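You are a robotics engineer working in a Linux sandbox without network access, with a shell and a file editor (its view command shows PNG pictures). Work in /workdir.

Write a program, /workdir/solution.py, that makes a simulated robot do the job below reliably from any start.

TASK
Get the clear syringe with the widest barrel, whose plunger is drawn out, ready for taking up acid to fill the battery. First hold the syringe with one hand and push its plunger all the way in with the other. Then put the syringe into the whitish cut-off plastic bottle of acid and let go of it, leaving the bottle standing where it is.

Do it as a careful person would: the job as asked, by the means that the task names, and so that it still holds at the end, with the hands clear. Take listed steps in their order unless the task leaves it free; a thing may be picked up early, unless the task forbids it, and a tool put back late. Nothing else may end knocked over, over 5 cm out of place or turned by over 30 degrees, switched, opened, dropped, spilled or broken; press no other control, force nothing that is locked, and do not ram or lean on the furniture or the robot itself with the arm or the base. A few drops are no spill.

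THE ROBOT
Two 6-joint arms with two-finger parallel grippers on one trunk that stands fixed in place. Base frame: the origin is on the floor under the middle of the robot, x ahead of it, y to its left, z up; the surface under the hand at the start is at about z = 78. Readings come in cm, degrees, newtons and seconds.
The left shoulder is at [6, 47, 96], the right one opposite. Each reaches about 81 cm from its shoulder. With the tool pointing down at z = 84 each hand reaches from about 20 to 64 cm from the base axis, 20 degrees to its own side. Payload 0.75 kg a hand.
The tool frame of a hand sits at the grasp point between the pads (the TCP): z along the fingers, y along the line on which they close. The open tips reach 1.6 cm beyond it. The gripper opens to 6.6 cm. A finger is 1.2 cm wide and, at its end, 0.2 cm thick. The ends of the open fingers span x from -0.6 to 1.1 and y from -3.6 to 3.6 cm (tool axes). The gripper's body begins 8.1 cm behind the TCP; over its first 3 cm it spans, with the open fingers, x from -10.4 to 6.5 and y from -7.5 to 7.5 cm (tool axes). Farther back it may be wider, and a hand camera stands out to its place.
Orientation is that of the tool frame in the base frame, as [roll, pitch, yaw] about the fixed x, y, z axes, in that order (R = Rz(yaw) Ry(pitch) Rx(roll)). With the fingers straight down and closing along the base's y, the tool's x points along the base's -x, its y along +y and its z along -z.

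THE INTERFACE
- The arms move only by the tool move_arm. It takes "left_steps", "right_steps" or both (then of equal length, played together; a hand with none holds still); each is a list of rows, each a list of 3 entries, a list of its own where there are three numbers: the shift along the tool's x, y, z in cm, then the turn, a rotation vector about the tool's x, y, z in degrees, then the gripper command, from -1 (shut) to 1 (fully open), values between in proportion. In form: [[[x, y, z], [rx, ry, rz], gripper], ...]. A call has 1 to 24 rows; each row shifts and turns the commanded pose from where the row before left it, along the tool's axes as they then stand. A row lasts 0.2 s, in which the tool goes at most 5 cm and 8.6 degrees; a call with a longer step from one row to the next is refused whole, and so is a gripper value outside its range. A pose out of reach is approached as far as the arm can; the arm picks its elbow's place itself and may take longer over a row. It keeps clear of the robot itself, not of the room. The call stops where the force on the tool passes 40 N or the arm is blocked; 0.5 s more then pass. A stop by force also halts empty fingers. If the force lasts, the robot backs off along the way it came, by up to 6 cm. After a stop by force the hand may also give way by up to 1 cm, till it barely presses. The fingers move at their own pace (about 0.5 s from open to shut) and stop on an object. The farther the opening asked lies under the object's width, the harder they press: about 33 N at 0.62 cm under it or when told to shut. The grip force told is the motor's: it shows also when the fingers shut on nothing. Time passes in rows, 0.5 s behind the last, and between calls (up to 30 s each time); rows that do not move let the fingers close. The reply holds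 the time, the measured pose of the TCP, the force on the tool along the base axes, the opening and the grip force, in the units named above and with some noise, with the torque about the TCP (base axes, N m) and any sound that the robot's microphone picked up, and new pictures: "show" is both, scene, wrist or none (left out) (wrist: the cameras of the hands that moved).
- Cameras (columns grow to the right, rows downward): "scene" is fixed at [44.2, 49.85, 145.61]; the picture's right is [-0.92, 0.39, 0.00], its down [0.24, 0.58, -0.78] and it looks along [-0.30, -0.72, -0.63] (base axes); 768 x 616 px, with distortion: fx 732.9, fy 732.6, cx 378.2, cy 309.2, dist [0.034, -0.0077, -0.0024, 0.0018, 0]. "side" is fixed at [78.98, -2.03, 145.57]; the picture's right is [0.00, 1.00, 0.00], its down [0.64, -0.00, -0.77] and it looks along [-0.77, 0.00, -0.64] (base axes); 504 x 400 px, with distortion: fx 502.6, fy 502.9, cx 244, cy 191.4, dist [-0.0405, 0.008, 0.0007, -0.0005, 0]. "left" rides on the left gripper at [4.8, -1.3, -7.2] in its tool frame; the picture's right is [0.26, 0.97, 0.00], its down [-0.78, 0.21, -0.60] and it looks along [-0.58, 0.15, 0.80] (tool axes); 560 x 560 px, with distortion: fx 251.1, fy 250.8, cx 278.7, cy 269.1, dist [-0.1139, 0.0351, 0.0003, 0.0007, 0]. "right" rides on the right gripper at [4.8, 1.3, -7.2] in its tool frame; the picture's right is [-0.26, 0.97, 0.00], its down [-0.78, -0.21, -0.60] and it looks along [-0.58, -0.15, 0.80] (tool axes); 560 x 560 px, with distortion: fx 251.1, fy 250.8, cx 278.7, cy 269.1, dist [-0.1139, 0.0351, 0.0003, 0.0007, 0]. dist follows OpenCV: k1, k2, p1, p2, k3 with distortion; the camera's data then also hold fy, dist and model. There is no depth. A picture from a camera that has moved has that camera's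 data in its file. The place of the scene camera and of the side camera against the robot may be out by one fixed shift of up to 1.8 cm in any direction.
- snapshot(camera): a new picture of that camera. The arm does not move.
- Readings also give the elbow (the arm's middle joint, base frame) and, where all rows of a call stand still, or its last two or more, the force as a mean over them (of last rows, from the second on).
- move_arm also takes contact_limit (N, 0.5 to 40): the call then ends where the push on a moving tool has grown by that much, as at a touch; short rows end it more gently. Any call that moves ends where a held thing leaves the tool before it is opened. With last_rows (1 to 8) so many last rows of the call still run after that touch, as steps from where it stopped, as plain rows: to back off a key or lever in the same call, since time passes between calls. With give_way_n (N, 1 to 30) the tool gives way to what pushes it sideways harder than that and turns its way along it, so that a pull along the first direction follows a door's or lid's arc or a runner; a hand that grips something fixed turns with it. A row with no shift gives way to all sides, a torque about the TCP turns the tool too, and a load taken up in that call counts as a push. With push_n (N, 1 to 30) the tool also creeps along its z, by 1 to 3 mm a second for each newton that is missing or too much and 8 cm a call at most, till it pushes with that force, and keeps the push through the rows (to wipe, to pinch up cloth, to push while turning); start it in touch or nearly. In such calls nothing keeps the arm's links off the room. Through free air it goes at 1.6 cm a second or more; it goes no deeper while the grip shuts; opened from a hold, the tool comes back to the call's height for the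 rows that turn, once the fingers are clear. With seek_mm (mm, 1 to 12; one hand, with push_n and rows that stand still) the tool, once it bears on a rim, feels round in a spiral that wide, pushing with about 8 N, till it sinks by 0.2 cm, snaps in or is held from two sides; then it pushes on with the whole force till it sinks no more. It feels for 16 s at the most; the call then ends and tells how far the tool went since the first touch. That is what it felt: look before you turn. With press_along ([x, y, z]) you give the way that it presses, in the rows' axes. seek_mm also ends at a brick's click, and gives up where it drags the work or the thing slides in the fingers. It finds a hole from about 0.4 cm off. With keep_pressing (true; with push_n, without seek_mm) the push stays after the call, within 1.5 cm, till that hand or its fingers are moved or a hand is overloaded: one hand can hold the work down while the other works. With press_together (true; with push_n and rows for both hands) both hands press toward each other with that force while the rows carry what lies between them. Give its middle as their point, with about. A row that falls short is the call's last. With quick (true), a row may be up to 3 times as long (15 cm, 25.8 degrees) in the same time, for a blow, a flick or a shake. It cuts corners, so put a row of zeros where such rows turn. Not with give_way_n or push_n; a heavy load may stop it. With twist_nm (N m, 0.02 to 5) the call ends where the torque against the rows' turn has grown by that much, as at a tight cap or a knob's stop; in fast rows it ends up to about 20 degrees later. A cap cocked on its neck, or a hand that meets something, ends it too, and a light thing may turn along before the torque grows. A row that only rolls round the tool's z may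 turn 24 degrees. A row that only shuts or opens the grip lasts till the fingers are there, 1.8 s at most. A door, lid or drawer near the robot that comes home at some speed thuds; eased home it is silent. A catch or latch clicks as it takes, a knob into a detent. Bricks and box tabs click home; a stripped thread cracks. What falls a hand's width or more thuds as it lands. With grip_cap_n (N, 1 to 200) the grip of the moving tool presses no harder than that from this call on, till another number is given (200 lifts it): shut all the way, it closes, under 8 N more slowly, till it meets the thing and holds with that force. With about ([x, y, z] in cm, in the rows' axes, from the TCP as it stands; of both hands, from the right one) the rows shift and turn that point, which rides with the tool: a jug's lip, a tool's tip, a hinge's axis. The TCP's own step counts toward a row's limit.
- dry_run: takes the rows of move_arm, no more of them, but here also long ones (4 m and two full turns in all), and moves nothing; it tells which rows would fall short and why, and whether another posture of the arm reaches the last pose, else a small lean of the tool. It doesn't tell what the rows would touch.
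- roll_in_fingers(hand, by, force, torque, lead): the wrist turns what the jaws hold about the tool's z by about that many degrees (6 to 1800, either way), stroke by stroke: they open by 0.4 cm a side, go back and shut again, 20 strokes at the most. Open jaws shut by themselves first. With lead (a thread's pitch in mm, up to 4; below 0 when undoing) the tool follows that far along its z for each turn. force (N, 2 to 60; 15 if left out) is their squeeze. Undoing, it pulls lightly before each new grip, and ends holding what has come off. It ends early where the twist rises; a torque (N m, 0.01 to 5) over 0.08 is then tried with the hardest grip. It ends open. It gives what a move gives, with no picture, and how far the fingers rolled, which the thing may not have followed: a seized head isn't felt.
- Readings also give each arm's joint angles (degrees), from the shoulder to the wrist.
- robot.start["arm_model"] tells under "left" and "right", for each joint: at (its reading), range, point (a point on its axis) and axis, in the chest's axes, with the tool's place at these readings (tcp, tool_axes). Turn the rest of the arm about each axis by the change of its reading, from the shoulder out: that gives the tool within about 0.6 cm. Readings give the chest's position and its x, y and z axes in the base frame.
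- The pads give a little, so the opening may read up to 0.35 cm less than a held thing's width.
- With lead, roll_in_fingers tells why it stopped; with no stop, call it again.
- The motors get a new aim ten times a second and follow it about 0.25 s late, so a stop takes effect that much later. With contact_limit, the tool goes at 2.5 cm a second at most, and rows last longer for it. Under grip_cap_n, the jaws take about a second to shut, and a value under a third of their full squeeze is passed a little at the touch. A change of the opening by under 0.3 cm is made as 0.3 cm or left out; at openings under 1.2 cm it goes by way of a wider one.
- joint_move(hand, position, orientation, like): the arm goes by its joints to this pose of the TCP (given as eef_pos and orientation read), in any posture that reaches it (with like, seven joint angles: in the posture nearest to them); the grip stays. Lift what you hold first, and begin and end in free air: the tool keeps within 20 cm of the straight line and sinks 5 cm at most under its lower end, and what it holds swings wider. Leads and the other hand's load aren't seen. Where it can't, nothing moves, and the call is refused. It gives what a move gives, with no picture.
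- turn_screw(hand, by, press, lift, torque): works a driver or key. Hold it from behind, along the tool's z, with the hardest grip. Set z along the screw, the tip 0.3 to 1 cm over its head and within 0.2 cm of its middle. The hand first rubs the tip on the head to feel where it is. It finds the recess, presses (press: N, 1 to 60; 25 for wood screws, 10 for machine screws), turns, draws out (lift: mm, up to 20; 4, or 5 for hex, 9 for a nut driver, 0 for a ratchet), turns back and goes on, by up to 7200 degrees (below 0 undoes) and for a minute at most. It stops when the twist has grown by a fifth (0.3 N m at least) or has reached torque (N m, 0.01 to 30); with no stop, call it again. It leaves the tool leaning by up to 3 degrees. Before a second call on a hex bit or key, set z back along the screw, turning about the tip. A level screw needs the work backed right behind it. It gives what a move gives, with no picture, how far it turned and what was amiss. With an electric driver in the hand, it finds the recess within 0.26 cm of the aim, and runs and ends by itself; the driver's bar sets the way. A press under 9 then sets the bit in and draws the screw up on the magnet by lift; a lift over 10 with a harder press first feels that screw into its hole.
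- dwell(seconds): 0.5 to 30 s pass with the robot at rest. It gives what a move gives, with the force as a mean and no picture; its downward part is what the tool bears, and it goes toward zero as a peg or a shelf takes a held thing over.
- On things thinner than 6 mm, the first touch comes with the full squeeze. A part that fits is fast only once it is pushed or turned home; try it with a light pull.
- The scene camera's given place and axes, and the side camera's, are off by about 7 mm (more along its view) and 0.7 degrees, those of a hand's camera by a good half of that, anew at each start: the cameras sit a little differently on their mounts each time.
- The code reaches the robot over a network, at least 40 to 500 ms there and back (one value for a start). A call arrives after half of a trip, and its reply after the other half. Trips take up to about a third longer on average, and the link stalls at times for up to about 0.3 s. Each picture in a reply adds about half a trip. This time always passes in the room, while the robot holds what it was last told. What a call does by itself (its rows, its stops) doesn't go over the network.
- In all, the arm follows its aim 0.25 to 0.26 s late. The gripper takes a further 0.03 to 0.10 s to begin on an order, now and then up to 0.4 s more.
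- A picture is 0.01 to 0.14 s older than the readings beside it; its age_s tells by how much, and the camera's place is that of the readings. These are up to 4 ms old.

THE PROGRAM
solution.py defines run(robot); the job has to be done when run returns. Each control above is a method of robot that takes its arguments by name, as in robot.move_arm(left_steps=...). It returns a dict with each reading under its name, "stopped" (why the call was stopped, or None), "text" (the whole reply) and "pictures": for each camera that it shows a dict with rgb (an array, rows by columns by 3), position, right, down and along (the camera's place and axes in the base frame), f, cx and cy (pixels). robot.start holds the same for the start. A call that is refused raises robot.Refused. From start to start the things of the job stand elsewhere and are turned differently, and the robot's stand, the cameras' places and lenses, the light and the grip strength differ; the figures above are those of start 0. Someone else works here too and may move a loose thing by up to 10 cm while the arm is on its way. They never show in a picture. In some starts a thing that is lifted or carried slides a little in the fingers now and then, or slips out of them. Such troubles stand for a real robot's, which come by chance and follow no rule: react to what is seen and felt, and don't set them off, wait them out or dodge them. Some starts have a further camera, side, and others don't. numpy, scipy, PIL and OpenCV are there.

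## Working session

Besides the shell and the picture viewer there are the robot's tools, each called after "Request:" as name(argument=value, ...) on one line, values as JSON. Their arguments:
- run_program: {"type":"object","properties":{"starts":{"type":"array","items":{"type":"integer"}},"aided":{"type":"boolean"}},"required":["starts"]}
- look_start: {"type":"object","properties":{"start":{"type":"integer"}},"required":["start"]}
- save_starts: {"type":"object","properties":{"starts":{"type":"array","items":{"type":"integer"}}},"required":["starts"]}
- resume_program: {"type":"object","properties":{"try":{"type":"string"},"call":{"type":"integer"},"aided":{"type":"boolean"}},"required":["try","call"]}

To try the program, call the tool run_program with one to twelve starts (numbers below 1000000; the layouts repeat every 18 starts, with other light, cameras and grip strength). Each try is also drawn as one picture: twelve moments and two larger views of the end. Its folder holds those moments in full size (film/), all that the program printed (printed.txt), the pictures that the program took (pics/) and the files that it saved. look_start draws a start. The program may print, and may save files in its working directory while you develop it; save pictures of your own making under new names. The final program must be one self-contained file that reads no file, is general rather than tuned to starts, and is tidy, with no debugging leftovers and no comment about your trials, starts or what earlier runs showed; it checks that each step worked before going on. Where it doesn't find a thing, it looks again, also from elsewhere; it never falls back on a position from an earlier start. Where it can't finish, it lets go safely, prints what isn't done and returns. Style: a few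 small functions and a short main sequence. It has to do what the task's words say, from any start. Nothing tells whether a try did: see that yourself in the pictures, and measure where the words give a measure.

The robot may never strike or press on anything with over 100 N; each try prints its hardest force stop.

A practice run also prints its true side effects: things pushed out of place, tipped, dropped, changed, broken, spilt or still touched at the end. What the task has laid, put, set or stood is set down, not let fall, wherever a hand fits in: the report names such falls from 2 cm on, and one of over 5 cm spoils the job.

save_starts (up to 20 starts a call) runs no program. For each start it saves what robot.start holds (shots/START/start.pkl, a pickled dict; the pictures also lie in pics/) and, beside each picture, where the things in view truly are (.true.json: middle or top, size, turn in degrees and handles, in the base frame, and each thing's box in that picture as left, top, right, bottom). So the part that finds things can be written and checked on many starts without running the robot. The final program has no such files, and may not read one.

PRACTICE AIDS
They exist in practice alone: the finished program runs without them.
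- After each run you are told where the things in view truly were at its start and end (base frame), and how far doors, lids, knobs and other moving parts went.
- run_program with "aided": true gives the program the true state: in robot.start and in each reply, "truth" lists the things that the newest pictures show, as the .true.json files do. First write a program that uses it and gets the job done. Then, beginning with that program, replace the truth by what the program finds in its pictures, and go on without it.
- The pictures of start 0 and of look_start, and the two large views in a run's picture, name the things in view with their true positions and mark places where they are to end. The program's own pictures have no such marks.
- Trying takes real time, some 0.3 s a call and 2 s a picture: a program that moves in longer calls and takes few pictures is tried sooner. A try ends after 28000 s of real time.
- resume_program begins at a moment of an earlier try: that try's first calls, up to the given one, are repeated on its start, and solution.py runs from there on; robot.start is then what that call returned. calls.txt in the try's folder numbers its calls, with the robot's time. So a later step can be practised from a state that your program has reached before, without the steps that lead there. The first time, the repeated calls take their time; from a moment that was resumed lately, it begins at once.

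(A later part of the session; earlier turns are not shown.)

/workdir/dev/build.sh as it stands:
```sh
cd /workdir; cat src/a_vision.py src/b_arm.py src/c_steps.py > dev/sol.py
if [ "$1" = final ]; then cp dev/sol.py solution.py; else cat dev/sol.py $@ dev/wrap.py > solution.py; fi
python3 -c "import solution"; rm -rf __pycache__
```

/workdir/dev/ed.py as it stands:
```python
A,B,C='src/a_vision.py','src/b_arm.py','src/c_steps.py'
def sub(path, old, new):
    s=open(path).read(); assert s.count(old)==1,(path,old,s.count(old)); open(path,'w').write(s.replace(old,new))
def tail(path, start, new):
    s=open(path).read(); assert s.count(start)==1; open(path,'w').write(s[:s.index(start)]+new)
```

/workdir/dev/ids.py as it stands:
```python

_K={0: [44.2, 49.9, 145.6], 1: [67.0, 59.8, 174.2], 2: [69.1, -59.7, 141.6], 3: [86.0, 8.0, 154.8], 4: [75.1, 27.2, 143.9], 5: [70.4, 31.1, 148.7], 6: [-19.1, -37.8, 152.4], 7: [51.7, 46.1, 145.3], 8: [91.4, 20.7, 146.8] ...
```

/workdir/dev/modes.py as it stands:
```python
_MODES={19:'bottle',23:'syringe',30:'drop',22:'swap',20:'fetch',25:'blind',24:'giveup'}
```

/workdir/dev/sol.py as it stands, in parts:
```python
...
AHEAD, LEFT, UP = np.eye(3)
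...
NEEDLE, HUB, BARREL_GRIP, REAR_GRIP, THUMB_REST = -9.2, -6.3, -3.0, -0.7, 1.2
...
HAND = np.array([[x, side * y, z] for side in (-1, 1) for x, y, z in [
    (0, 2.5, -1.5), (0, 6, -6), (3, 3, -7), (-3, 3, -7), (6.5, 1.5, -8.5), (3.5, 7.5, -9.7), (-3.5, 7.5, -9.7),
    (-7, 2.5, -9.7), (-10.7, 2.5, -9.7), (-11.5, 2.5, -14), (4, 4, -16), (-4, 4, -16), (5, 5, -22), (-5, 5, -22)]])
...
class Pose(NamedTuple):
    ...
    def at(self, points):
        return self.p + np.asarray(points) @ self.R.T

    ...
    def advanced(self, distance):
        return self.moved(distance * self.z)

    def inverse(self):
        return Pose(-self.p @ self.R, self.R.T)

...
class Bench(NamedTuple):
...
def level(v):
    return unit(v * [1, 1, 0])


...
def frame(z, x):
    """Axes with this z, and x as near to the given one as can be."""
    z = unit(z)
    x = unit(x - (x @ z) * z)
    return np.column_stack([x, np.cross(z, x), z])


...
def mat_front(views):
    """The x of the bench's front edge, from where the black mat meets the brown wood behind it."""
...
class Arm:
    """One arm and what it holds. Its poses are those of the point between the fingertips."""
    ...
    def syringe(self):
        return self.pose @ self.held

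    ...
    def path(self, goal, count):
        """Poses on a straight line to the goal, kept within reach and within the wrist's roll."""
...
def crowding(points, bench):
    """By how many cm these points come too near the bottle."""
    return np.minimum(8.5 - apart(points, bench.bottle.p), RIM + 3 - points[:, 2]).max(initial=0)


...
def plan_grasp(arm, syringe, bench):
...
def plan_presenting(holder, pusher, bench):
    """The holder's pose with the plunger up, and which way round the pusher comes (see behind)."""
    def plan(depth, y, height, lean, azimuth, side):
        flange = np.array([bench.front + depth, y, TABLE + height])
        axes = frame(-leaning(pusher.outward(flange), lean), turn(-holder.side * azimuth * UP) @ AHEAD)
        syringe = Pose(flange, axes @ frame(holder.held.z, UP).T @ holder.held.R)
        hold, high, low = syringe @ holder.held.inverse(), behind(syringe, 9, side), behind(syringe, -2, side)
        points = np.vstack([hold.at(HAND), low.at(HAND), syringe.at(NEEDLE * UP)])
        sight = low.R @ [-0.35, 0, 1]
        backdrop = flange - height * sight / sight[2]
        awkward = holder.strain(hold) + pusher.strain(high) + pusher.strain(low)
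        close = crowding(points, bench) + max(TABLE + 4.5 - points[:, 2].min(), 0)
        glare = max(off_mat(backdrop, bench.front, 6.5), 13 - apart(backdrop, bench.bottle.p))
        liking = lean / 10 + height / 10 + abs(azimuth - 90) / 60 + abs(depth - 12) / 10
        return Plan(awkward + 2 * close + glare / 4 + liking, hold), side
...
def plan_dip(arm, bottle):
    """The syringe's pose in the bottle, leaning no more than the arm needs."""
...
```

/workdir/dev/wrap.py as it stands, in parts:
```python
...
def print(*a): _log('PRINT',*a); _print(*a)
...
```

```bash
cd /workdir && cat src/a_vision.py
```

```text
"""Push the syringe's plunger in and put the syringe into the bottle of acid.

One hand (the holder) lifts the syringe by its barrel and holds it needle down. The other (the
pusher) presses the plunger home with its shut fingertips, takes the syringe over by its rear end
and lowers it into the bottle, so that no finger gets into the acid. Lengths in cm, angles in degrees.
"""
from contextlib import suppress
from itertools import product
from typing import NamedTuple

import cv2
import numpy as np
from scipy.spatial.transform import Rotation

AHEAD, LEFT, UP = np.eye(3)
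TABLE = 78.0
MAT_DEPTH = 27.0                       # of the black mat along the bench's front edge
RIM, BOTTLE_HALF = TABLE + 12.3, np.array([4.9, 3.6])
CRUISE = RIM + 16                      # fingertip height at which any hand passes over the bottle

# Places along the syringe's axis (its z), from the finger flange toward the plunger.
NEEDLE, HUB, BARREL_GRIP, REAR_GRIP, THUMB_REST = -9.2, -6.3, -3.0, -0.7, 1.2
STROKE, STOPPER, AXIS_HEIGHT = 4.2, 0.65, 0.75

# In the tool frame: the point between the fingertips, and one finger's edge as its camera sees it.
TIP = np.array([0.25, 0.0, 1.6])
FINGER_EDGE = np.array([[1.5, 2.11, -2.75], [0.74, 0.02, 1.55], [-0.24, 0.05, 1.65],
                        [-2.83, 0.71, -5.29], [-2.64, 0.72, -5.69]])
# Outermost points of the fingers, gripper body, cameras and wrist, from the fingertips.
HAND = np.array([[x, side * y, z] for side in (-1, 1) for x, y, z in [
    (0, 2.5, -1.5), (0, 6, -6), (3, 3, -7), (-3, 3, -7), (6.5, 1.5, -8.5), (3.5, 7.5, -9.7), (-3.5, 7.5, -9.7),
    (-7, 2.5, -9.7), (-10.7, 2.5, -9.7), (-11.5, 2.5, -14), (4, 4, -16), (-4, 4, -16), (5, 5, -22), (-5, 5, -22)]])
OPEN, STILL, SHORT = 6.6, [[0, 0, 0], [0, 0, 0]], "out of reach"

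CLEAR, FAIR, FAINT = 0.55, 0.42, 0.35  # how well an outline fits a picture
TOO_HARD = 7.0                         # cost from which a plan is not taken
ATTEMPTS = 7

RANDOM = np.random.default_rng(0)


class Trouble(Exception):
    """A step did not work."""


# ---------------------------------------------------------------- geometry

class Pose(NamedTuple):
    p: np.ndarray
    R: np.ndarray

    @property
    def z(self):
        return self.R[:, 2]

    def at(self, points):
        return self.p + np.asarray(points) @ self.R.T

    def moved(self, shift):
        return Pose(self.p + shift, self.R)

    def advanced(self, distance):
        return self.moved(distance * self.z)

    def inverse(self):
        return Pose(-self.p @ self.R, self.R.T)

    def __matmul__(self, other):
        return Pose(self.at(other.p), self.R @ other.R)


class Seen(NamedTuple):
    score: float
    pose: Pose
    drawn: float = 0.0


class Plan(NamedTuple):
    cost: float
    pose: Pose


class Bench(NamedTuple):
    front: float
    bottle: Pose


def unit(v):
    return v / np.linalg.norm(v, axis=-1, keepdims=True)


def level(v):
    return unit(v * [1, 1, 0])


def turn(rotation_vector):
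    return Rotation.from_rotvec(rotation_vector, degrees=True).as_matrix()


def frame(z, x):
    """Axes with this z, and x as near to the given one as can be."""
    z = unit(z)
    x = unit(x - (x @ z) * z)
    return np.column_stack([x, np.cross(z, x), z])


def leaning(way, angle):
    """Straight down, tilted by an angle toward a level direction."""
    return turn(angle * np.cross(way, UP)) @ -UP


def apart(a, b):
    return np.linalg.norm((a - b)[..., :2], axis=-1)


def off_mat(point, front, margin):
    return max(abs(point[0] - front - MAT_DEPTH / 2) - MAT_DEPTH / 2 + margin, 0)


def circle(count):
    angles = np.arange(count) * 2 * np.pi / count
    return np.column_stack([np.cos(angles), np.sin(angles), 0 * angles])


def prism(section, *levels):
    """Corners of a solid that has this section at each (scale, height)."""
    return np.vstack([section * scale + UP * height for scale, height in levels])


def bench_grid(step, front, depth=MAT_DEPTH):
    x, y = np.meshgrid(np.arange(front - 8, front + depth + 5, step), np.arange(-60, 60, step), indexing="ij")
    return np.stack([x, y, np.full_like(x, TABLE)], axis=-1)


def best(sightings):
    return max(sightings, key=lambda seen: seen.score, default=Seen(0.0, None))


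def clear(seen, thing, score=CLEAR):
    if seen.score < score:
        raise Trouble(f"the {thing} is not to be seen where it should be")
    return seen


def cheapest(plans):
    return min(plans, key=lambda plan: plan.cost)


# ---------------------------------------------------------------- seeing

class View:
    """A picture and its camera."""

    def __init__(self, picture, shift=0.0):
        self.camera = picture
        self.place = np.asarray(picture["position"]) + shift
        self.axes = np.array([picture[name] for name in ("right", "down", "along")])
        self.rgb = cv2.GaussianBlur(np.float32(picture["rgb"]), (0, 0), 0.7)
        self.light = self.rgb[..., 1:].mean(axis=2)
        self.turquoise = self.rgb[..., 1:].min(axis=2) - self.rgb[..., 0]

    def project(self, points):
        c = self.camera
        x, y, depth = np.moveaxis((points - self.place) @ self.axes.T, -1, 0)
        x, y = x / np.maximum(depth, 0.1), y / np.maximum(depth, 0.1)
        k1, k2, p1, p2, k3 = c.get("dist", np.zeros(5))
        r2 = np.minimum(x * x + y * y, 3.0)
        gain = 1 + r2 * (k1 + r2 * (k2 + r2 * k3))
        u = x * gain + 2 * p1 * x * y + p2 * (r2 + 2 * x * x)
        v = y * gain + 2 * p2 * x * y + p1 * (r2 + 2 * y * y)
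        return np.stack([c["f"] * u + c["cx"], c.get("fy", c["f"]) * v + c["cy"]], axis=-1)

    def light_at(self, points):
        return sample(self.light, self.project(points))


def sample(image, pixels):
    """The image's values at these pixels; NaN outside it."""
    table = np.float32(np.clip(pixels, -9, 9999)).reshape(-1, pixels.shape[-2], 2)
    return cv2.remap(image, table, None, cv2.INTER_LINEAR, borderValue=np.nan).reshape(pixels.shape[:-1])


def contrast(inside, outside):
    step = np.nan_to_num(inside - outside)
    return step / (np.abs(step) + 25)


def peaks(values, size, count):
    """Indices of the highest local maxima."""
    values = np.float32(np.nan_to_num(values))
    rows, columns = np.nonzero((values >= cv2.dilate(values, np.ones((size, size)))) & (values > 0))
    order = np.argsort(-values[rows, columns])[:count]
    return rows[order], columns[order]


def outline(parts, solid):
    """Points round convex parts (or along open lines), as weights of the corners, with outward normals."""
    corners = np.float32(np.vstack(parts))
    chains = np.split(np.arange(len(corners)), np.cumsum([len(part) for part in parts])[:-1])
    if solid:
        hulls = [chain[cv2.convexHull(corners[chain], returnPoints=False)[:, 0]] for chain in chains]
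        chains = [np.append(hull, hull[0]) for hull in hulls]
    gap = max(sum(cv2.arcLength(corners[chain], False) for chain in chains) / 150, 1e-3)
    weights, normals, one = [np.zeros(len(corners))], [np.zeros(2)], np.eye(len(corners))
    for chain in chains:
        sides = np.diff(corners[chain], axis=0)
        lengths = np.linalg.norm(sides, axis=1)
        ends = np.cumsum(lengths)
        others = [corners[other] for other in chains if solid and other is not chain]
        for way in np.arange(gap / 2, ends[-1], gap):
            i = np.searchsorted(ends, way)
            share = (ends[i] - way) / lengths[i]
            weight = share * one[chain[i]] + (1 - share) * one[chain[i + 1]]
            if all(cv2.pointPolygonTest(other, tuple(weight @ corners), True) < -0.5 for other in others):
                weights.append(weight)
                normals.append(sides[i, ::-1] * [1, -1] / lengths[i])
    return np.array(weights), np.array(normals)


def fit(view, shape, spread, solid=True, rounds=20, count=400):
    """The parameters near zero at which a shape's outline is most clearly light inside and dark outside."""
    mean, covariance = np.zeros(len(spread)), np.eye(len(spread))
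    for k in range(rounds):
        tries = RANDOM.multivariate_normal(mean, covariance, count * (5 if k < 2 else 1))
        tries[0] = mean
        parts = [view.project(part) for part in shape(tries * spread)]
        weights, normals = outline([part[0] for part in parts], solid)
        pixels = weights @ np.concatenate(parts, axis=1)
        across = normals * np.clip(np.std(((pixels - pixels[0]) * normals).sum(axis=2)), 1.2, 6)
        scores = contrast(sample(view.light, pixels - across), sample(view.light, pixels + across)).mean(axis=1)
        elite = tries[np.argsort(0.002 * (tries ** 2).sum(axis=1) - scores)[:count // 10]]
        covariance = 0.7 * (elite - mean).T @ (elite - mean) / len(elite) + 0.3 * covariance
        mean = elite.mean(axis=0)
    return mean * spread, float(scores[0])


def fit_pose(view, parts, guess, spread):
    """Fit a solid near a guessed pose; spread is for shifts and turns along its own axes, then for its shape."""
    def shape(q):
        axes = (guess.R @ turn(q[:, 3:6])).transpose(0, 2, 1)
        return [part @ axes + guess.at(q[:, None, :3]) for part in parts(q[:, 6:])]
    q, score = fit(view, shape, spread)
    return score, guess @ Pose(q[:3], turn(q[3:6])), q[6:]


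def fit_syringe(view, guess, drawn, shifts, turns, slide=0.0):
    def parts(extra):
        out = np.clip(drawn + extra, 0, STROKE)[:, :, None] * UP
        flange = np.array([[1.4, 0.8, 0], [-1.4, 0.8, 0], [-1.4, -0.8, 0], [1.4, -0.8, 0]])
        return [prism(circle(16), (0.77, THUMB_REST), (0.77, THUMB_REST - 0.18)) + out,
                prism(circle(4), (0.33, THUMB_REST - 0.18), (0.33, -4.72)) + out,
                prism(flange, (1, 0), (1, -0.15)), prism(circle(8), (0.37, HUB + 0.6), (0.2, HUB - 0.7))]
    score, pose, extra = fit_pose(view, parts, guess, [*shifts, *turns, slide])
    return Seen(score, pose, np.clip(drawn + extra[0], 0, STROKE))


def fit_lying(view, hub, way, shift):
    """Fit a syringe that lies on either edge of its flange, with its plunger in or out."""
    poses = [Pose(hub, axes).advanced(-HUB) for axes in (frame(way, np.cross(UP, way)), frame(way + 0.11 * UP, UP))]
    return best(fit_syringe(view, pose, drawn, [shift] * 3, [2, 2, 3], 0.6)
                for pose, drawn in product(poses, (0.5, STROKE - 1)))


def fit_bottle(view, guess, shifts, turns):
    """Fit the bottle, whose pose is that of the middle of its mouth."""
    section = np.sign(circle(24)) * np.abs(circle(24)) ** 0.7 * [*BOTTLE_HALF, 0]
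    body = prism(section, (0.9, TABLE - RIM), (1, TABLE + 0.8 - RIM), (1, 0))
    return Seen(*fit_pose(view, lambda extra: [body], guess, [*shifts, *turns])[:2])


def fit_fingers(view, tips, width):
    """How far the open fingers lie from where their camera should see them, along the tool's axes."""
    def shape(q):
        return [tips.at((FINGER_EDGE[::side] + width / 2 * LEFT) * [1, side, 1] - TIP + q[:, None]) for side in (-1, 1)]
    return fit(view, shape, np.full(3, 0.4), solid=False)


def plunger_gap(view, syringe):
    """How far the plunger is drawn, by how far from the turquoise hub its white rod meets the black stopper."""
    places = np.arange(-0.6, HUB - 1.5, -0.05)
    across = np.outer(np.linspace(-0.35, 0.35, 15), unit(np.cross(syringe.z, view.place - syringe.p)))
    strip = view.project(syringe.at(places[:, None, None] * UP) + across)
    light, tint = (np.nan_to_num(np.quantile(sample(image, strip), 0.75, axis=1))
                   for image in (view.light, view.turquoise))
    hub = (tint >= tint.max() / 2).argmax()
    rod = cv2.dilate(light[:hub + 1], np.ones(5)).ravel()
    return places[(rod <= (rod.min() * rod.max()) ** 0.5).argmax()] - places[hub] - STOPPER


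def search_syringe(view, front):
    """Look on and round the mat for a turquoise hub with a white plunger in line with it."""
    grid, ways = bench_grid(0.2, front) + AXIS_HEIGHT * UP, circle(180)
    tint = np.nan_to_num(sample(view.turquoise, view.project(grid)))
    tint = cv2.GaussianBlur(tint, (0, 0), 1.5) - cv2.GaussianBlur(tint, (0, 0), 6)
    spots = peaks(tint, 9, 60)
    rods = np.arange(2, 11, 0.3)[:, None, None] * ways
    aside = np.cross(UP, ways)
    guesses = []
    for hub, strength in zip(grid[spots], tint[spots]):
        beside = np.maximum(view.light_at(hub + rods + aside), view.light_at(hub + rods - aside))
        ridge = np.nan_to_num(view.light_at(hub + rods) - beside).mean(axis=0)
        way = ridge.argmax()
        guesses.append((ridge[way] * strength ** 0.5, hub, ways[way]))
    guesses.sort(key=lambda guess: -guess[0])
    return best(fit_lying(view, hub, way, 0.4) for _, hub, way in guesses[:3])


def search_bottle(view, front):
    """Look for a pale column; the farther off the mat it stands, the less it is believed."""
    grid = bench_grid(0.7, front)
    near = level(view.place - grid)
    aside = np.cross(UP, near)
    wall = [view.light_at(grid + 3 * near + side * aside + height * UP)
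            for side, height in product((-2.5, 0, 2.5), (1.5, 4.5, 7.5, 10.5))]
    mat = [view.light_at(grid + 6.5 * (x * aside + y * near)) for x, y, _ in circle(12)[:7]]
    pale, dark = np.sort(wall, axis=0)[2], np.sort(mat, axis=0)[3]
    fits = (fit_bottle(view, Pose(foot, turn(yaw * UP)).advanced(RIM - TABLE), [1.2, 1.2, 0.3], [0, 0, 25])
            for foot, yaw in product(grid[peaks((pale - dark) / (dark + 30), 11, 4)], (0, 90)))
    return best(Seen(seen.score - 0.03 * off_mat(seen.pose.p, front, 3), seen.pose) for seen in fits)


def mat_front(views):
    """The x of the bench's front edge, from where the black mat meets the brown wood behind it."""
    grid = bench_grid(0.5, 24, 56)[:, 40:180]
    brown = 0
    for view in views:
        tint = (view.rgb[..., 0] - view.light) / (view.rgb[..., 0] + view.light + 40)
        top = sample(np.clip(tint, -0.03, 0.15), view.project(grid))
        brown += np.nan_to_num(top[6:] - top[:-6]).mean(axis=1)
    return grid[3 + np.convolve(brown, np.ones(5), "same").argmax(), 0, 0] - MAT_DEPTH
```

View /workdir/runs/023_start22/film/08_109s.png

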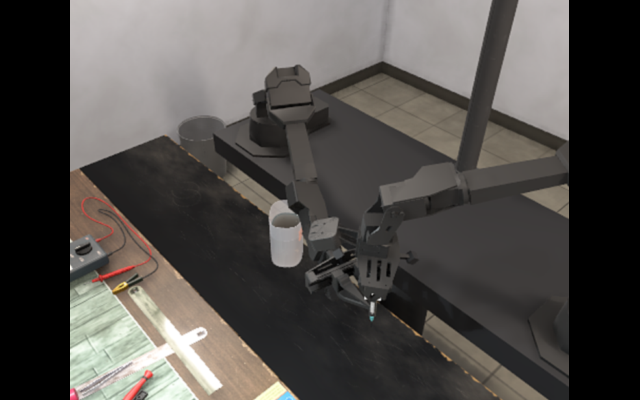

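```bash
cd /workdir && ls dev shots | head -80; ls shots/0 shots/0/pics 2>/dev/null; python3 -c "
import json,glob
f=glob.glob('shots/0/**/*.true.json',recursive=True); print(f); d=json.load(open(f[0])); print(json.dumps(d)[:1500])"
```

```text
dev:
a.png
b.png
base.py
build.sh
contacts.py
crops.py
e2.py
e3.py
e4.py
ed.py
fits.py
gapdata.py
hook.py
hook_dip.py
ids.py
kin.py
m_left.png
m_right.png
m_scene.png
m_side.png
modes.py
mont.py
moved.py
show.py
sol.py
src_v1
stats.py
sum.sh
t1.py
t10.py
t11.py
t12.py
t13.py
t14.py
t15.py
t2.py
t20.py
t21.py
t3.py
t4.py
t5.py
t6.py
t7.py
t8.py
t9.py
td.py
tr.sh
vis.py
wrap.py

shots:
0
1
10
11
12
13
14
15
16
17
18
19
2
20
21
22
23
24
25
26
27
28
29
3
30
31
32
33
shots/0:
pics
start.pkl

shots/0/pics:
000_left.json
000_left.png
000_left.true.json
000_right.json
000_right.png
000_right.true.json
000_scene.json
000_scene.png
000_scene.true.json
000_side.json
000_side.png
000_side.true.json
['shots/0/pics/000_side.true.json', 'shots/0/pics/000_scene.true.json', 'shots/0/pics/000_right.true.json', 'shots/0/pics/000_left.true.json']
{"time_s": 0.0, "things": [{"name": "wide syringe", "centre": [24.6, 6.8, 78.7], "size": [9.2, 2.8, 1.6], "yaw": -156.0, "tilt": 1, "foot_top_z": [77.8, 79.6], "box": [285, 267, 320, 309]}, {"name": "wide syringe plunger", "centre": [30.8, 9.6, 78.9], "handles": [[33.1, 10.6, 78.9]], "moves": "slides", "axis": [0.91, 0.41, 0.02], "now": 3.5, "shut_open": [0.0, 4.2], "box": [304, 296, 331, 332]}, {"name": "cut-off plastic bottle", "centre": [38.3, -12.6, 84.3], "size": [9.8, 7.2, 12.5], "yaw": -27.0, "tilt": 0, "foot_top_z": [78.0, 90.5], "box": [130, 282, 202, 392]}, {"name": "blue and yellow business card", "centre": [51.8, 10.2, 78.0], "size": [9.0, 5.5, 0.0], "yaw": 1.0, "tilt": 0, "foot_top_z": [78.0, 78.0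]}, {"name": "white business card", "centre": [51.8, 15.8, 78.0], "size": [9.0, 5.5, 0.0], "yaw": 1.0, "tilt": 0, "foot_top_z": [78.0, 78.0]}, {"name": "tarnished steel ruler", "centre": [56.8, -15.0, 78.1], "size": [33.0, 3.0, 0.1], "yaw": -91.0, "tilt": 0, "foot_top_z": [78.0, 78.3]}]}
```

```bash
cd /workdir && cp dev/sol.py dev/sol_old.py && python3 - <<'E'
import sys; sys.path.insert(0,'dev')
from ed import *
sub(C,'''        points = np.vstack([hold.at(HAND), low.at(HAND), syringe.at(NEEDLE * UP)])
''','''        points = np.vstack([hold.at(HAND), hold.advanced(-7).at(HAND) - 2 * UP, low.at(HAND), syringe.at(NEEDLE * UP)])
''')
E
sh dev/build.sh && cat > dev/t30.py <<'E'
import sys,pickle,json,numpy as np
sys.path.insert(0,'dev')
import sol, sol_old
from multiprocessing import Pool
def one(s):
    st=pickle.load(open(f'shots/{s}/start.pkl','rb'))
    T={t['name']:t for t in json.load(open(f'shots/{s}/pics/000_scene.true.json'))['things']}
    out=[]
    for M in (sol_old,sol):
        r=dict(st); arms=[M.Arm(None,n,r) for n in('left','right')]
        front=M.mat_front(map(M.View,st['pictures'].values()))
        b=np.array(T['cut-off plastic bottle']['centre']); b[2]=M.RIM
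        bench=M.Bench(front,M.Pose(b,np.eye(3)))
        ax=M.level(np.array(T['wide syringe plunger']['axis']))
        sy=M.Pose(np.array(T['wide syringe']['centre'])+4.6*ax,M.frame(ax,np.cross(M.UP,ax)))
        costs={a:M.plan_grasp(a,sy,bench).cost for a in arms}
        roles=min(arms,arms[::-1],key=lambda ro:min(costs[ro[0]],7)+M.plan_dip(ro[1],bench.bottle).cost)
        for h,p in (roles,roles[::-1]):
            h.held=M.plan_grasp(h,sy,bench).pose.inverse()@sy
            pose,side=M.plan_presenting(h,p,bench)
            out.append(f"{h.name[0]} {np.round(pose.p).astype(int)} z{np.round(pose.z,1)} cr {M.crowding(pose.advanced(-7).at(M.HAND)-2*M.UP,bench):.1f} low {pose.at(M.HAND)[:,2].min():.0f}")
    return f"{s} B{np.round(b[:2])} | {out[0]} -> {out[2] if out[2]!=out[0] else 'same'} || {out[1]} -> {out[3] if out[3]!=out[1] else 'same'}"
with Pool(6) as P: print('\n'.join(P.map(one,range(18))))
E
python3 dev/t30.py
```

```text
0 B[ 38. -13.] | l [33 -5 93] z[ 0.  -1.  -0.1] cr 0.0 low 83 -> l [33  0 93] z[ 0.  -1.  -0.2] cr 0.0 low 83 || r [33 21 96] z[0.  1.  0.1] cr 3.6 low 83 -> r [ 25  21 100] z[0.  1.  0.1] cr 0.0 low 87
1 B[ 40. -19.] | l [ 31 -16  96] z[ 0. -1.  0.] cr 0.0 low 84 -> same || r [31 11 96] z[0.  1.  0.1] cr 4.2 low 83 -> r [ 31  21 100] z[0.  1.  0.1] cr 0.0 low 87
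2 B[ 28. -40.] | l [ 32 -21  96] z[ 0. -1.  0.] cr 0.0 low 84 -> same || r [32 11 96] z[0. 1. 0.] cr 0.0 low 84 -> same
3 B[ 53. -10.] | l [44  0 93] z[ 0.1 -1.  -0.3] cr 0.0 low 85 -> same || r [43 16 93] z[ 0.   0.9 -0.4] cr 0.1 low 87 -> same
4 B[ 30. -12.] | l [36 -5 93] z[-0.3 -1.  -0.1] cr 0.0 low 82 -> l [36 -5 96] z[ 0.  -1.  -0.1] cr 0.0 low 85 || r [36 21 96] z[0.3 1.  0. ] cr 3.7 low 84 -> r [36 16 96] z[-0.3  1.   0. ] cr 0.0 low 84
5 B[ 34. -25.] | l [ 36 -16  96] z[ 0. -1.  0.] cr 0.0 low 84 -> same || r [36 11 93] z[ 0.   1.  -0.1] cr 1.2 low 83 -> r [36 16 96] z[ 0.   1.  -0.1] cr 0.0 low 86
6 B[ 36. -17.] | l [32 -5 93] z[ 0.  -1.  -0.1] cr 0.0 low 83 -> l [32  0 93] z[ 0.  -1.  -0.2] cr 0.0 low 84 || r [32 16 96] z[0. 1. 0.] cr 4.3 low 84 -> r [32 21 96] z[0. 1. 0.] cr 0.0 low 84
7 B[ 43. -20.] | l [ 37 -10  93] z[ 0.  -1.  -0.1] cr 0.0 low 83 -> l [ 33 -11  96] z[ 0.3 -1.   0. ] cr 0.0 low 84 || r [ 33  16 100] z[0.  0.9 0.3] cr 0.4 low 84 -> r [ 33  15 100] z[-0.3  0.9  0.2] cr 0.0 low 86
8 B[41. 10.] | l [ 32 -21  96] z[ 0. -1.  0.] cr 3.8 low 84 -> l [ 28 -16  96] z[ 0. -1.  0.] cr 0.0 low 84 || r [32 11 96] z[ 0.  1. -0.] cr 0.0 low 84 -> same
9 B[ 39. -16.] | l [ 31 -11  96] z[ 0. -1.  0.] cr 0.0 low 84 -> same || r [ 31  16 100] z[0.  1.  0.3] cr 2.0 low 85 -> r [ 31  20 100] z[-0.   1.   0.1] cr 0.0 low 86
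10 B[ 46. -29.] | l [ 32 -16 100] z[ 0.  -0.9  0.4] cr 0.0 low 84 -> l [ 37 -15 100] z[-0.  -1.   0.2] cr 0.0 low 86 || r [37 16 96] z[ 0.  1. -0.] cr 0.0 low 84 -> same
11 B[ 35. -25.] | l [ 32 -11  96] z[ 0. -1.  0.] cr 0.0 low 84 -> same || r [31 11 96] z[ 0.  1. -0.] cr 1.6 low 84 -> r [31 16 96] z[ 0.  1. -0.] cr 0.0 low 84
12 B[ 40. -18.] | l [ 31 -16  96] z[ 0. -1.  0.] cr 0.0 low 84 -> same || r [31 16 96] z[0. 1. 0.] cr 2.8 low 84 -> r [31 21 96] z[0. 1. 0.] cr 0.0 low 84
13 B[ 38. -23.] | l [ 32 -11  96] z[ 0. -1. -0.] cr 0.0 low 84 -> same || r [ 35  16 100] z[0.  0.9 0.3] cr 0.0 low 84 -> r [ 32  15 100] z[-0.3  0.9  0.2] cr 0.0 low 86
14 B[ 42. -21.] | l [ 32 -11  96] z[ 0. -1.  0.] cr 0.0 low 84 -> same || r [ 32  16 100] z[0.  0.9 0.4] cr 0.0 low 84 -> r [ 32  20 100] z[-0.   1.   0.2] cr 0.0 low 86
15 B[ 42. -18.] | l [ 43 -10  93] z[ 0.  -1.  -0.1] cr 0.0 low 83 -> l [ 43 -10  96] z[ 0.  -1.  -0.1] cr 0.0 low 86 || r [38 16 96] z[0.  1.  0.1] cr 3.2 low 83 -> r [ 38  21 100] z[0.3 1.  0.1] cr 0.0 low 87
16 B[ 60. -12.] | l [49 -5 93] z[ 0.3 -0.9 -0.2] cr 0.0 low 84 -> same || r [49 15 93] z[ 0.3  0.8 -0.5] cr 0.0 low 88 -> same
17 B[ 33. -16.] | l [32 -5 93] z[ 0.  -1.  -0.1] cr 0.0 low 83 -> l [32  0 93] z[ 0.  -1.  -0.2] cr 0.0 low 84 || r [32 16 93] z[ 0.   1.  -0.1] cr 4.3 low 83 -> r [ 32  16 100] z[ 0.   1.  -0.1] cr 0.0 low 90
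```

```bash
cd /workdir && echo "_MODES={22:'swap',24:'swap',35:'swap',19:'swap'}" > dev/modes.py && sh dev/build.sh dev/ids.py dev/modes.py dev/hook.py && awk 'length>120' dev/sol.py
```

```text
(no output)
```

Request:
run_program(starts=[22,24,35,19,0,4,6,7,8,10,15,17], aided=true)

```text
start 22: the program ran to its end; ended at 154 s after 118 calls; force stops 0; side effects: none; picture: runs/024_start22/film.png
truly, at the start (base frame, cm): wide syringe middle [43.2, 4.9, 78.7], turned 112.0 degrees; wide syringe plunger middle [45.8, -1.4, 78.9], slid to 3.5 (shut 0.0, open 4.2); cut-off plastic bottle middle [29.8, -12.1, 84.3], turned 44.0 degrees; tarnished steel ruler middle [61.8, -10.0, 78.1], turned -91.0 degrees; voltmeter clip middle [62.2, -27.0, 78.5], turned 5.0 degrees; voltmeter clip jaw middle [62.1, -28.0, 78.5], turned to -0.0 degrees (shut 0.0, open 27.0)
truly, at the end (base frame, cm): wide syringe middle [29.7, -12.8, 85.3], turned -121.0 degrees; wide syringe plunger middle [31.0, -10.6, 87.3], slid to -0.0 (shut 0.0, open 4.2); cut-off plastic bottle middle [29.8, -12.1, 84.3], turned 44.0 degrees; black meter lead middle [55.1, -42.2, 78.3]; red probe lead middle [55.3, -48.0, 78.2]
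truly, parts that move: wide syringe plunger slides from 0 (shut) to 42 (open) mm: 35 at the start, -0 to 35 on the way, -0 at the end; voltmeter clip jaw turns from 0 (shut) to 27 (open) degrees: -0 at the start, -0 to -0 on the way, -0 at the end; voltmeter dial turns from 0 (shut) to 55 (open) degrees: 0 at the start, 0 to 0 on the way, 0 at the end; tweezers arm turns from 0 (shut) to 5 (open) degrees: -0 at the start, -0 to -0 on the way, -0 at the end
hook 22 swap
Done: the plunger is in and the syringe is in the bottle.

start 24: the program ran to its end; ended at 180 s after 122 calls; force stops 0; side effects: none; picture: runs/024_start24/film.png
truly, at the start (base frame, cm): wide syringe middle [24.5, -8.0, 78.7], turned -101.0 degrees; wide syringe plunger middle [25.8, -1.4, 78.9], slid to 3.5 (shut 0.0, open 4.2); cut-off plastic bottle middle [35.5, -17.2, 84.3], turned -78.0 degrees; blue and yellow business card middle [51.8, 5.2, 78.0], turned 1.0 degrees; white business card middle [51.8, 10.8, 78.0], turned 1.0 degrees; tarnished steel ruler middle [56.8, -20.0, 78.1], turned -91.0 degrees; voltmeter clip middle [57.2, -37.0, 78.5], turned 5.0 degrees; voltmeter clip jaw middle [57.1, -38.0, 78.5], turned to -0.0 degrees (shut 0.0, open 27.0); red test probe middle [58.9, -42.3, 78.8], turned -8.0 degrees; black meter lead middle [50.1, -52.2, 78.3]; bright steel ruler middle [64.8, -18.1, 78.0], turned 172.0 degrees
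truly, at the end (base frame, cm): wide syringe middle [36.0, -17.7, 85.2], turned -60.0 degrees; wide syringe plunger middle [34.7, -15.4, 87.2], slid to -0.0 (shut 0.0, open 4.2); cut-off plastic bottle middle [35.5, -17.2, 84.3], turned -77.0 degrees; black meter lead middle [50.1, -52.2, 78.3]; red probe lead middle [50.3, -58.0, 78.2]; voltmeter clip jaw middle [57.1, -38.0, 78.5], turned to -0.0 degrees (shut 0.0, open 27.0); voltmeter clip middle [57.2, -37.0, 78.5], turned 5.0 degrees; red test probe middle [58.9, -42.3, 78.8], turned -8.0 degrees; voltmeter dial middle [60.2, -51.0, 81.5], turned to 0.0 degrees (shut 0.0, open 55.0)
truly, parts that move: wide syringe plunger slides from 0 (shut) to 42 (open) mm: 35 at the start, -0 to 35 on the way, -0 at the end; voltmeter clip jaw turns from 0 (shut) to 27 (open) degrees: -0 at the start, -0 to -0 on the way, -0 at the end; voltmeter dial turns from 0 (shut) to 55 (open) degrees: 0 at the start, 0 to 0 on the way, 0 at the end; tweezers arm turns from 0 (shut) to 5 (open) degrees: -0 at the start, -0 to -0 on the way, -0 at the end
hook 24 swap
Done: the plunger is in and the syringe is in the bottle.

start 35: the program ran to its end; ended at 173 s after 121 calls; force stops 0; side effects: none; picture: runs/024_start35/film.png
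truly, at the start (base frame, cm): wide syringe middle [31.6, 6.1, 78.7], turned 68.0 degrees; wide syringe plunger middle [29.0, -0.2, 78.9], slid to 3.5 (shut 0.0, open 4.2); cut-off plastic bottle middle [33.2, -16.2, 84.3], turned -91.0 degrees; blue and yellow business card middle [51.9, 10.1, 78.0], turned 0.0 degrees; white business card middle [51.8, 15.7, 78.0], turned 0.0 degrees; tarnished steel ruler middle [56.8, -15.0, 78.1], turned -91.0 degrees
truly, at the end (base frame, cm): wide syringe middle [33.7, -16.8, 85.3], turned -76.0 degrees; wide syringe plunger middle [33.1, -14.3, 87.2], slid to -0.0 (shut 0.0, open 4.2); cut-off plastic bottle middle [33.2, -16.2, 84.3], turned -91.0 degrees; black meter lead middle [50.1, -47.2, 78.3]; red probe lead middle [50.3, -53.0, 78.2]; voltmeter dial middle [60.2, -46.0, 81.5], turned to 0.0 degrees (shut 0.0, open 55.0); red test probe middle [58.9, -37.3, 78.8], turned -8.0 degrees; voltmeter clip jaw middle [57.1, -33.0, 78.5], turned to -0.0 degrees (shut 0.0, open 27.0); voltmeter clip middle [57.2, -32.0, 78.5], turned 5.0 degrees
truly, parts that move: wide syringe plunger slides from 0 (shut) to 42 (open) mm: 35 at the start, -0 to 35 on the way, -0 at the end; voltmeter clip jaw turns from 0 (shut) to 27 (open) degrees: -0 at the start, -0 to -0 on the way, -0 at the end; voltmeter dial turns from 0 (shut) to 55 (open) degrees: 0 at the start, 0 to 0 on the way, 0 at the end; tweezers arm turns from 0 (shut) to 5 (open) degrees: -0 at the start, -0 to -0 on the way, -0 at the end
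hook 35 swap
Done: the plunger is in and the syringe is in the bottle.

start 19: the program ran to its end; ended at 1001 s after 735 calls; force stops 0; side effects: none; picture: runs/024_start19/film.png
truly, at the start (base frame, cm): wide syringe middle [38.6, 0.3, 78.7], turned -103.0 degrees; wide syringe plunger middle [40.1, 6.9, 78.9], slid to 3.5 (shut 0.0, open 4.2); cut-off plastic bottle middle [40.1, -19.1, 84.3], turned -13.0 degrees; blue and yellow business card middle [51.9, 10.1, 78.0], turned 0.0 degrees; white business card middle [51.8, 15.7, 78.0], turned 0.0 degrees; tarnished steel ruler middle [56.8, -15.0, 78.1], turned -91.0 degrees
truly, at the end (base frame, cm): wide syringe middle [29.5, 3.2, 78.7], turned -130.0 degrees; wide syringe plunger middle [31.6, 5.7, 78.8], slid to -0.0 (shut 0.0, open 4.2); cut-off plastic bottle middle [40.7, -20.1, 84.3], turned -17.0 degrees; black meter lead middle [50.1, -47.2, 78.3]; red probe lead middle [50.3, -53.0, 78.2]; voltmeter dial middle [60.2, -46.0, 81.5], turned to 0.0 degrees (shut 0.0, open 55.0); red test probe middle [58.9, -37.3, 78.8], turned -8.0 degrees; voltmeter clip jaw middle [57.1, -33.0, 78.5], turned to -0.0 degrees (shut 0.0, open 27.0); voltmeter clip middle [57.2, -32.0, 78.5], turned 5.0 degrees
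truly, parts that move: wide syringe plunger slides from 0 (shut) to 42 (open) mm: 35 at the start, -0 to 35 on the way, -0 at the end; voltmeter clip jaw turns from 0 (shut) to 27 (open) degrees: -0 at the start, -0 to -0 on the way, -0 at the end; voltmeter dial turns from 0 (shut) to 55 (open) degrees: 0 at the start, 0 to 0 on the way, 0 at the end; tweezers arm turns from 0 (shut) to 5 (open) degrees: -0 at the start, -0 to -0 on the way, -0 at the end
hook 19 swap
Trouble: the left hand met something on its way.
Trouble: the bottle is not to be seen where it should be.
Trouble: the bottle is not to be seen where it should be.
Trouble: the bottle is not to be seen where it should be.
Trouble: the bottle is not to be seen where it should be.
Trouble: the bottle is not to be seen where it should be.
Trouble: the bottle is not to be seen where it should be.
Not done: the syringe is not in the bottle.

start 0: the program ran to its end; ended at 197 s after 121 calls; force stops 0; side effects: none; picture: runs/024_start0/film.png
truly, at the start (base frame, cm): wide syringe middle [24.6, 6.8, 78.7], turned -156.0 degrees; wide syringe plunger middle [30.8, 9.6, 78.9], slid to 3.5 (shut 0.0, open 4.2); cut-off plastic bottle middle [38.3, -12.6, 84.3], turned -27.0 degrees; blue and yellow business card middle [51.8, 10.2, 78.0], turned 1.0 degrees; white business card middle [51.8, 15.8, 78.0], turned 1.0 degrees; tarnished steel ruler middle [56.8, -15.0, 78.1], turned -91.0 degrees
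truly, at the end (base frame, cm): wide syringe middle [38.6, -13.2, 85.1], turned -62.0 degrees; wide syringe plunger middle [37.5, -11.1, 87.3], slid to -0.0 (shut 0.0, open 4.2); cut-off plastic bottle middle [38.3, -12.6, 84.3], turned -27.0 degrees; black meter lead middle [50.1, -47.2, 78.3]; red probe lead middle [50.3, -53.0, 78.2]; voltmeter dial middle [60.2, -46.0, 81.5], turned to 0.0 degrees (shut 0.0, open 55.0); red test probe middle [58.9, -37.3, 78.8], turned -8.0 degrees; voltmeter clip jaw middle [57.1, -33.0, 78.5], turned to -0.0 degrees (shut 0.0, open 27.0); voltmeter clip middle [57.2, -32.0, 78.5], turned 5.0 degrees
truly, parts that move: wide syringe plunger slides from 0 (shut) to 42 (open) mm: 35 at the start, -0 to 35 on the way, -0 at the end; voltmeter dial turns from 0 (shut) to 55 (open) degrees: 0 at the start, 0 to 0 on the way, 0 at the end; voltmeter clip jaw turns from 0 (shut) to 27 (open) degrees: -0 at the start, -0 to -0 on the way, -0 at the end; tweezers arm turns from 0 (shut) to 5 (open) degrees: -0 at the start, -0 to -0 on the way, -0 at the end
hook 0 
Done: the plunger is in and the syringe is in the bottle.

start 4: the program ran to its end; ended at 154 s after 119 calls; force stops 0; side effects: none; picture: runs/024_start4/film.png
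truly, at the start (base frame, cm): wide syringe middle [43.2, 4.9, 78.7], turned 112.0 degrees; wide syringe plunger middle [45.8, -1.4, 78.9], slid to 3.5 (shut 0.0, open 4.2); cut-off plastic bottle middle [29.8, -12.1, 84.3], turned 44.0 degrees; blue and yellow business card middle [56.8, 15.2, 78.0], turned 1.0 degrees; white business card middle [56.8, 20.8, 78.0], turned 1.0 degrees; voltmeter clip middle [62.2, -27.0, 78.5], turned 5.0 degrees; tarnished steel ruler middle [61.8, -10.0, 78.1], turned -91.0 degrees
truly, at the end (base frame, cm): wide syringe middle [29.4, -12.6, 85.3], turned -135.0 degrees; wide syringe plunger middle [31.2, -10.8, 87.3], slid to -0.0 (shut 0.0, open 4.2); cut-off plastic bottle middle [29.8, -12.1, 84.3], turned 44.0 degrees; black meter lead middle [55.1, -42.2, 78.3]; red probe lead middle [55.3, -48.0, 78.2]
truly, parts that move: wide syringe plunger slides from 0 (shut) to 42 (open) mm: 35 at the start, -0 to 35 on the way, -0 at the end; voltmeter clip jaw turns from 0 (shut) to 27 (open) degrees: -0 at the start, -0 to -0 on the way, -0 at the end; voltmeter dial turns from 0 (shut) to 55 (open) degrees: 0 at the start, 0 to 0 on the way, 0 at the end; tweezers arm turns from 0 (shut) to 5 (open) degrees: -0 at the start, -0 to -0 on the way, -0 at the end
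hook 4 
Done: the plunger is in and the syringe is in the bottle.

start 6: the program ran to its end; ended at 227 s after 153 calls; force stops 0; side effects: none; picture: runs/024_start6/film.png
truly, at the start (base frame, cm): wide syringe middle [24.5, -8.0, 78.7], turned -101.0 degrees; wide syringe plunger middle [25.8, -1.4, 78.9], slid to 3.5 (shut 0.0, open 4.2); cut-off plastic bottle middle [35.5, -17.2, 84.3], turned -78.0 degrees; blue and yellow business card middle [51.9, 5.1, 78.0], turned 0.0 degrees; white business card middle [51.8, 10.7, 78.0], turned 0.0 degrees; tarnished steel ruler middle [56.8, -20.0, 78.1], turned -91.0 degrees; voltmeter clip middle [57.2, -37.0, 78.5], turned 5.0 degrees; voltmeter clip jaw middle [57.1, -38.0, 78.5], turned to -0.0 degrees (shut 0.0, open 27.0)
truly, at the end (base frame, cm): wide syringe middle [35.2, -17.9, 85.3], turned -93.0 degrees; wide syringe plunger middle [35.4, -15.3, 87.3], slid to -0.0 (shut 0.0, open 4.2); cut-off plastic bottle middle [35.5, -17.2, 84.3], turned -78.0 degrees; black meter lead middle [50.1, -52.2, 78.3]; red probe lead middle [50.3, -58.0, 78.2]; voltmeter clip jaw middle [57.1, -38.0, 78.5], turned to -0.0 degrees (shut 0.0, open 27.0); voltmeter clip middle [57.2, -37.0, 78.5], turned 5.0 degrees; red test probe middle [58.9, -42.3, 78.8], turned -8.0 degrees; voltmeter dial middle [60.2, -51.0, 81.5], turned to 0.0 degrees (shut 0.0, open 55.0)
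truly, parts that move: wide syringe plunger slides from 0 (shut) to 42 (open) mm: 35 at the start, -0 to 35 on the way, -0 at the end; voltmeter clip jaw turns from 0 (shut) to 27 (open) degrees: -0 at the start, -0 to -0 on the way, -0 at the end; voltmeter dial turns from 0 (shut) to 55 (open) degrees: 0 at the start, 0 to 0 on the way, 0 at the end; tweezers arm turns from 0 (shut) to 5 (open) degrees: -0 at the start, -0 to -0 on the way, -0 at the end
hook 6 
Trouble: the left arm was stopped: the syringe has left its fingers.
Done: the plunger is in and the syringe is in the bottle.

start 7: the program ran to its end; ended at 193 s after 121 calls; force stops 0; side effects: none; picture: runs/024_start7/film.png
truly, at the start (base frame, cm): wide syringe middle [41.2, 3.3, 78.7], turned -82.0 degrees; wide syringe plunger middle [40.3, 10.0, 78.9], slid to 3.5 (shut 0.0, open 4.2); cut-off plastic bottle middle [42.9, -19.7, 84.3], turned -85.0 degrees; blue and yellow business card middle [56.9, 15.1, 78.0], turned 0.0 degrees; white business card middle [56.8, 20.7, 78.0], turned 0.0 degrees
truly, at the end (base frame, cm): wide syringe middle [42.7, -20.4, 85.3], turned -103.0 degrees; wide syringe plunger middle [43.3, -17.8, 87.2], slid to -0.0 (shut 0.0, open 4.2); cut-off plastic bottle middle [42.9, -19.7, 84.3], turned -85.0 degrees; black meter lead middle [55.1, -42.2, 78.3]; red probe lead middle [55.3, -48.0, 78.2]
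truly, parts that move: wide syringe plunger slides from 0 (shut) to 42 (open) mm: 35 at the start, -0 to 35 on the way, -0 at the end; tweezers arm turns from 0 (shut) to 5 (open) degrees: -0 at the start, -0 to -0 on the way, -0 at the end; voltmeter clip jaw turns from 0 (shut) to 27 (open) degrees: -0 at the start, -0 to -0 on the way, -0 at the end; voltmeter dial turns from 0 (shut) to 55 (open) degrees: 0 at the start, 0 to 0 on the way, 0 at the end
hook 7 
Done: the plunger is in and the syringe is in the bottle.

start 8: the program ran to its end; ended at 198 s after 119 calls; force stops 0; side effects: none; picture: runs/024_start8/film.png
truly, at the start (base frame, cm): wide syringe middle [27.6, 23.0, 78.7], turned 156.0 degrees; wide syringe plunger middle [33.8, 20.2, 78.9], slid to 3.5 (shut 0.0, open 4.2); cut-off plastic bottle middle [40.6, 10.5, 84.3], turned -90.0 degrees; black meter lead middle [50.1, -47.2, 78.3]; red probe lead middle [50.3, -53.0, 78.2]
truly, at the end (base frame, cm): wide syringe middle [41.1, 11.1, 85.3], turned 77.0 degrees; wide syringe plunger middle [40.5, 8.5, 87.3], slid to -0.0 (shut 0.0, open 4.2); cut-off plastic bottle middle [40.6, 10.5, 84.3], turned -90.0 degrees; black meter lead middle [50.1, -47.2, 78.3]; red probe lead middle [50.3, -53.0, 78.2]; voltmeter dial middle [60.2, -46.0, 81.5], turned to 0.0 degrees (shut 0.0, open 55.0); red test probe middle [58.9, -37.3, 78.8], turned -8.0 degrees; voltmeter clip jaw middle [57.1, -33.0, 78.5], turned to -0.0 degrees (shut 0.0, open 27.0); voltmeter clip middle [57.2, -32.0, 78.5], turned 5.0 degrees
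truly, parts that move: wide syringe plunger slides from 0 (shut) to 42 (open) mm: 35 at the start, -0 to 35 on the way, -0 at the end; voltmeter dial turns from 0 (shut) to 55 (open) degrees: 0 at the start, 0 to 0 on the way, 0 at the end; voltmeter clip jaw turns from 0 (shut) to 27 (open) degrees: -0 at the start, -0 to -0 on the way, -0 at the end; tweezers arm turns from 0 (shut) to 5 (open) degrees: -0 at the start, -0 to -0 on the way, -0 at the end
hook 8 
Done: the plunger is in and the syringe is in the bottle.

start 10: the program ran to its end; ended at 218 s after 123 calls; force stops 0; side effects: none; picture: runs/024_start10/film.png
truly, at the start (base frame, cm): wide syringe middle [46.4, 0.0, 78.7], turned 136.0 degrees; wide syringe plunger middle [51.3, -4.7, 78.9], slid to 3.5 (shut 0.0, open 4.2); cut-off plastic bottle middle [46.1, -29.3, 84.3], turned -70.0 degrees; black meter lead middle [55.1, -42.2, 78.3]; voltmeter clip middle [62.2, -27.0, 78.5], turned 5.0 degrees; voltmeter clip jaw middle [62.1, -28.0, 78.5], turned to -0.0 degrees (shut 0.0, open 27.0); red test probe middle [63.9, -32.3, 78.8], turned -8.0 degrees; red probe lead middle [55.3, -48.0, 78.2]; voltmeter dial middle [65.2, -41.0, 81.5], turned to 0.0 degrees (shut 0.0, open 55.0); blue and yellow business card middle [56.8, 15.2, 78.0], turned 1.0 degrees; tarnished steel ruler middle [61.8, -10.0, 78.1], turned -91.0 degrees; white business card middle [56.8, 20.8, 78.0], turned 1.0 degrees
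truly, at the end (base frame, cm): wide syringe middle [45.5, -29.2, 84.8], turned -176.0 degrees; wide syringe plunger middle [47.3, -29.1, 87.5], slid to -0.0 (shut 0.0, open 4.2); cut-off plastic bottle middle [46.1, -29.3, 84.3], turned -70.0 degrees; black meter lead middle [55.1, -42.2, 78.3]; red probe lead middle [55.3, -48.0, 78.2]
truly, parts that move: wide syringe plunger slides from 0 (shut) to 42 (open) mm: 35 at the start, -0 to 35 on the way, -0 at the end; voltmeter clip jaw turns from 0 (shut) to 27 (open) degrees: -0 at the start, -0 to -0 on the way, -0 at the end; voltmeter dial turns from 0 (shut) to 55 (open) degrees: 0 at the start, 0 to 0 on the way, 0 at the end; fan switch turns from -12 (shut) to 12 (open) degrees: -12 at the start, -12 to -12 on the way, -12 at the end; tweezers arm turns from 0 (shut) to 5 (open) degrees: -0 at the start, -0 to -0 on the way, -0 at the end
hook 10 
Done: the plunger is in and the syringe is in the bottle.

start 15: the program ran to its end; ended at 177 s after 119 calls; force stops 0; side effects: none; picture: runs/024_start15/film.png
truly, at the start (base frame, cm): wide syringe middle [40.2, 8.2, 78.7], turned -44.0 degrees; wide syringe plunger middle [35.4, 12.9, 78.9], slid to 3.5 (shut 0.0, open 4.2); cut-off plastic bottle middle [42.3, -18.0, 84.3], turned -127.0 degrees
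truly, at the end (base frame, cm): wide syringe middle [41.5, -18.1, 85.3], turned -140.0 degrees; wide syringe plunger middle [43.5, -16.4, 87.3], slid to -0.0 (shut 0.0, open 4.2); cut-off plastic bottle middle [42.3, -18.0, 84.3], turned -127.0 degrees
truly, parts that move: wide syringe plunger slides from 0 (shut) to 42 (open) mm: 35 at the start, -0 to 35 on the way, -0 at the end; voltmeter clip jaw turns from 0 (shut) to 27 (open) degrees: -0 at the start, -0 to -0 on the way, -0 at the end; voltmeter dial turns from 0 (shut) to 55 (open) degrees: 0 at the start, 0 to 0 on the way, 0 at the end; tweezers arm turns from 0 (shut) to 5 (open) degrees: -0 at the start, -0 to -0 on the way, -0 at the end
hook 15 
Done: the plunger is in and the syringe is in the bottle.

start 17: the program ran to its end; ended at 184 s after 118 calls; force stops 0; side effects: none; picture: runs/024_start17/film.png
truly, at the start (base frame, cm): wide syringe middle [31.6, 6.1, 78.7], turned 68.0 degrees; wide syringe plunger middle [29.0, -0.2, 78.9], slid to 3.5 (shut 0.0, open 4.2); cut-off plastic bottle middle [33.2, -16.2, 84.3], turned -91.0 degrees; blue and yellow business card middle [51.8, 10.2, 78.0], turned 1.0 degrees; tarnished steel ruler middle [56.8, -15.0, 78.1], turned -91.0 degrees; white business card middle [51.8, 15.8, 78.0], turned 1.0 degrees; voltmeter clip middle [57.2, -32.0, 78.5], turned 5.0 degrees; voltmeter clip jaw middle [57.1, -33.0, 78.5], turned to -0.0 degrees (shut 0.0, open 27.0)
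truly, at the end (base frame, cm): wide syringe middle [32.9, -16.8, 85.3], turned -108.0 degrees; wide syringe plunger middle [33.7, -14.3, 87.3], slid to -0.0 (shut 0.0, open 4.2); cut-off plastic bottle middle [33.2, -16.2, 84.3], turned -91.0 degrees; black meter lead middle [50.1, -47.2, 78.3]; red probe lead middle [50.3, -53.0, 78.2]; voltmeter dial middle [60.2, -46.0, 81.5], turned to 0.0 degrees (shut 0.0, open 55.0); red test probe middle [58.9, -37.3, 78.8], turned -8.0 degrees; voltmeter clip jaw middle [57.1, -33.0, 78.5], turned to -0.0 degrees (shut 0.0, open 27.0); voltmeter clip middle [57.2, -32.0, 78.5], turned 5.0 degrees
truly, parts that move: wide syringe plunger slides from 0 (shut) to 42 (open) mm: 35 at the start, -0 to 35 on the way, -0 at the end; voltmeter clip jaw turns from 0 (shut) to 27 (open) degrees: -0 at the start, -0 to -0 on the way, -0 at the end; tweezers arm turns from 0 (shut) to 5 (open) degrees: -0 at the start, -0 to -0 on the way, -0 at the end; voltmeter dial turns from 0 (shut) to 55 (open) degrees: 0 at the start, 0 to 0 on the way, 0 at the end
hook 17 
Done: the plunger is in and the syringe is in the bottle.
```

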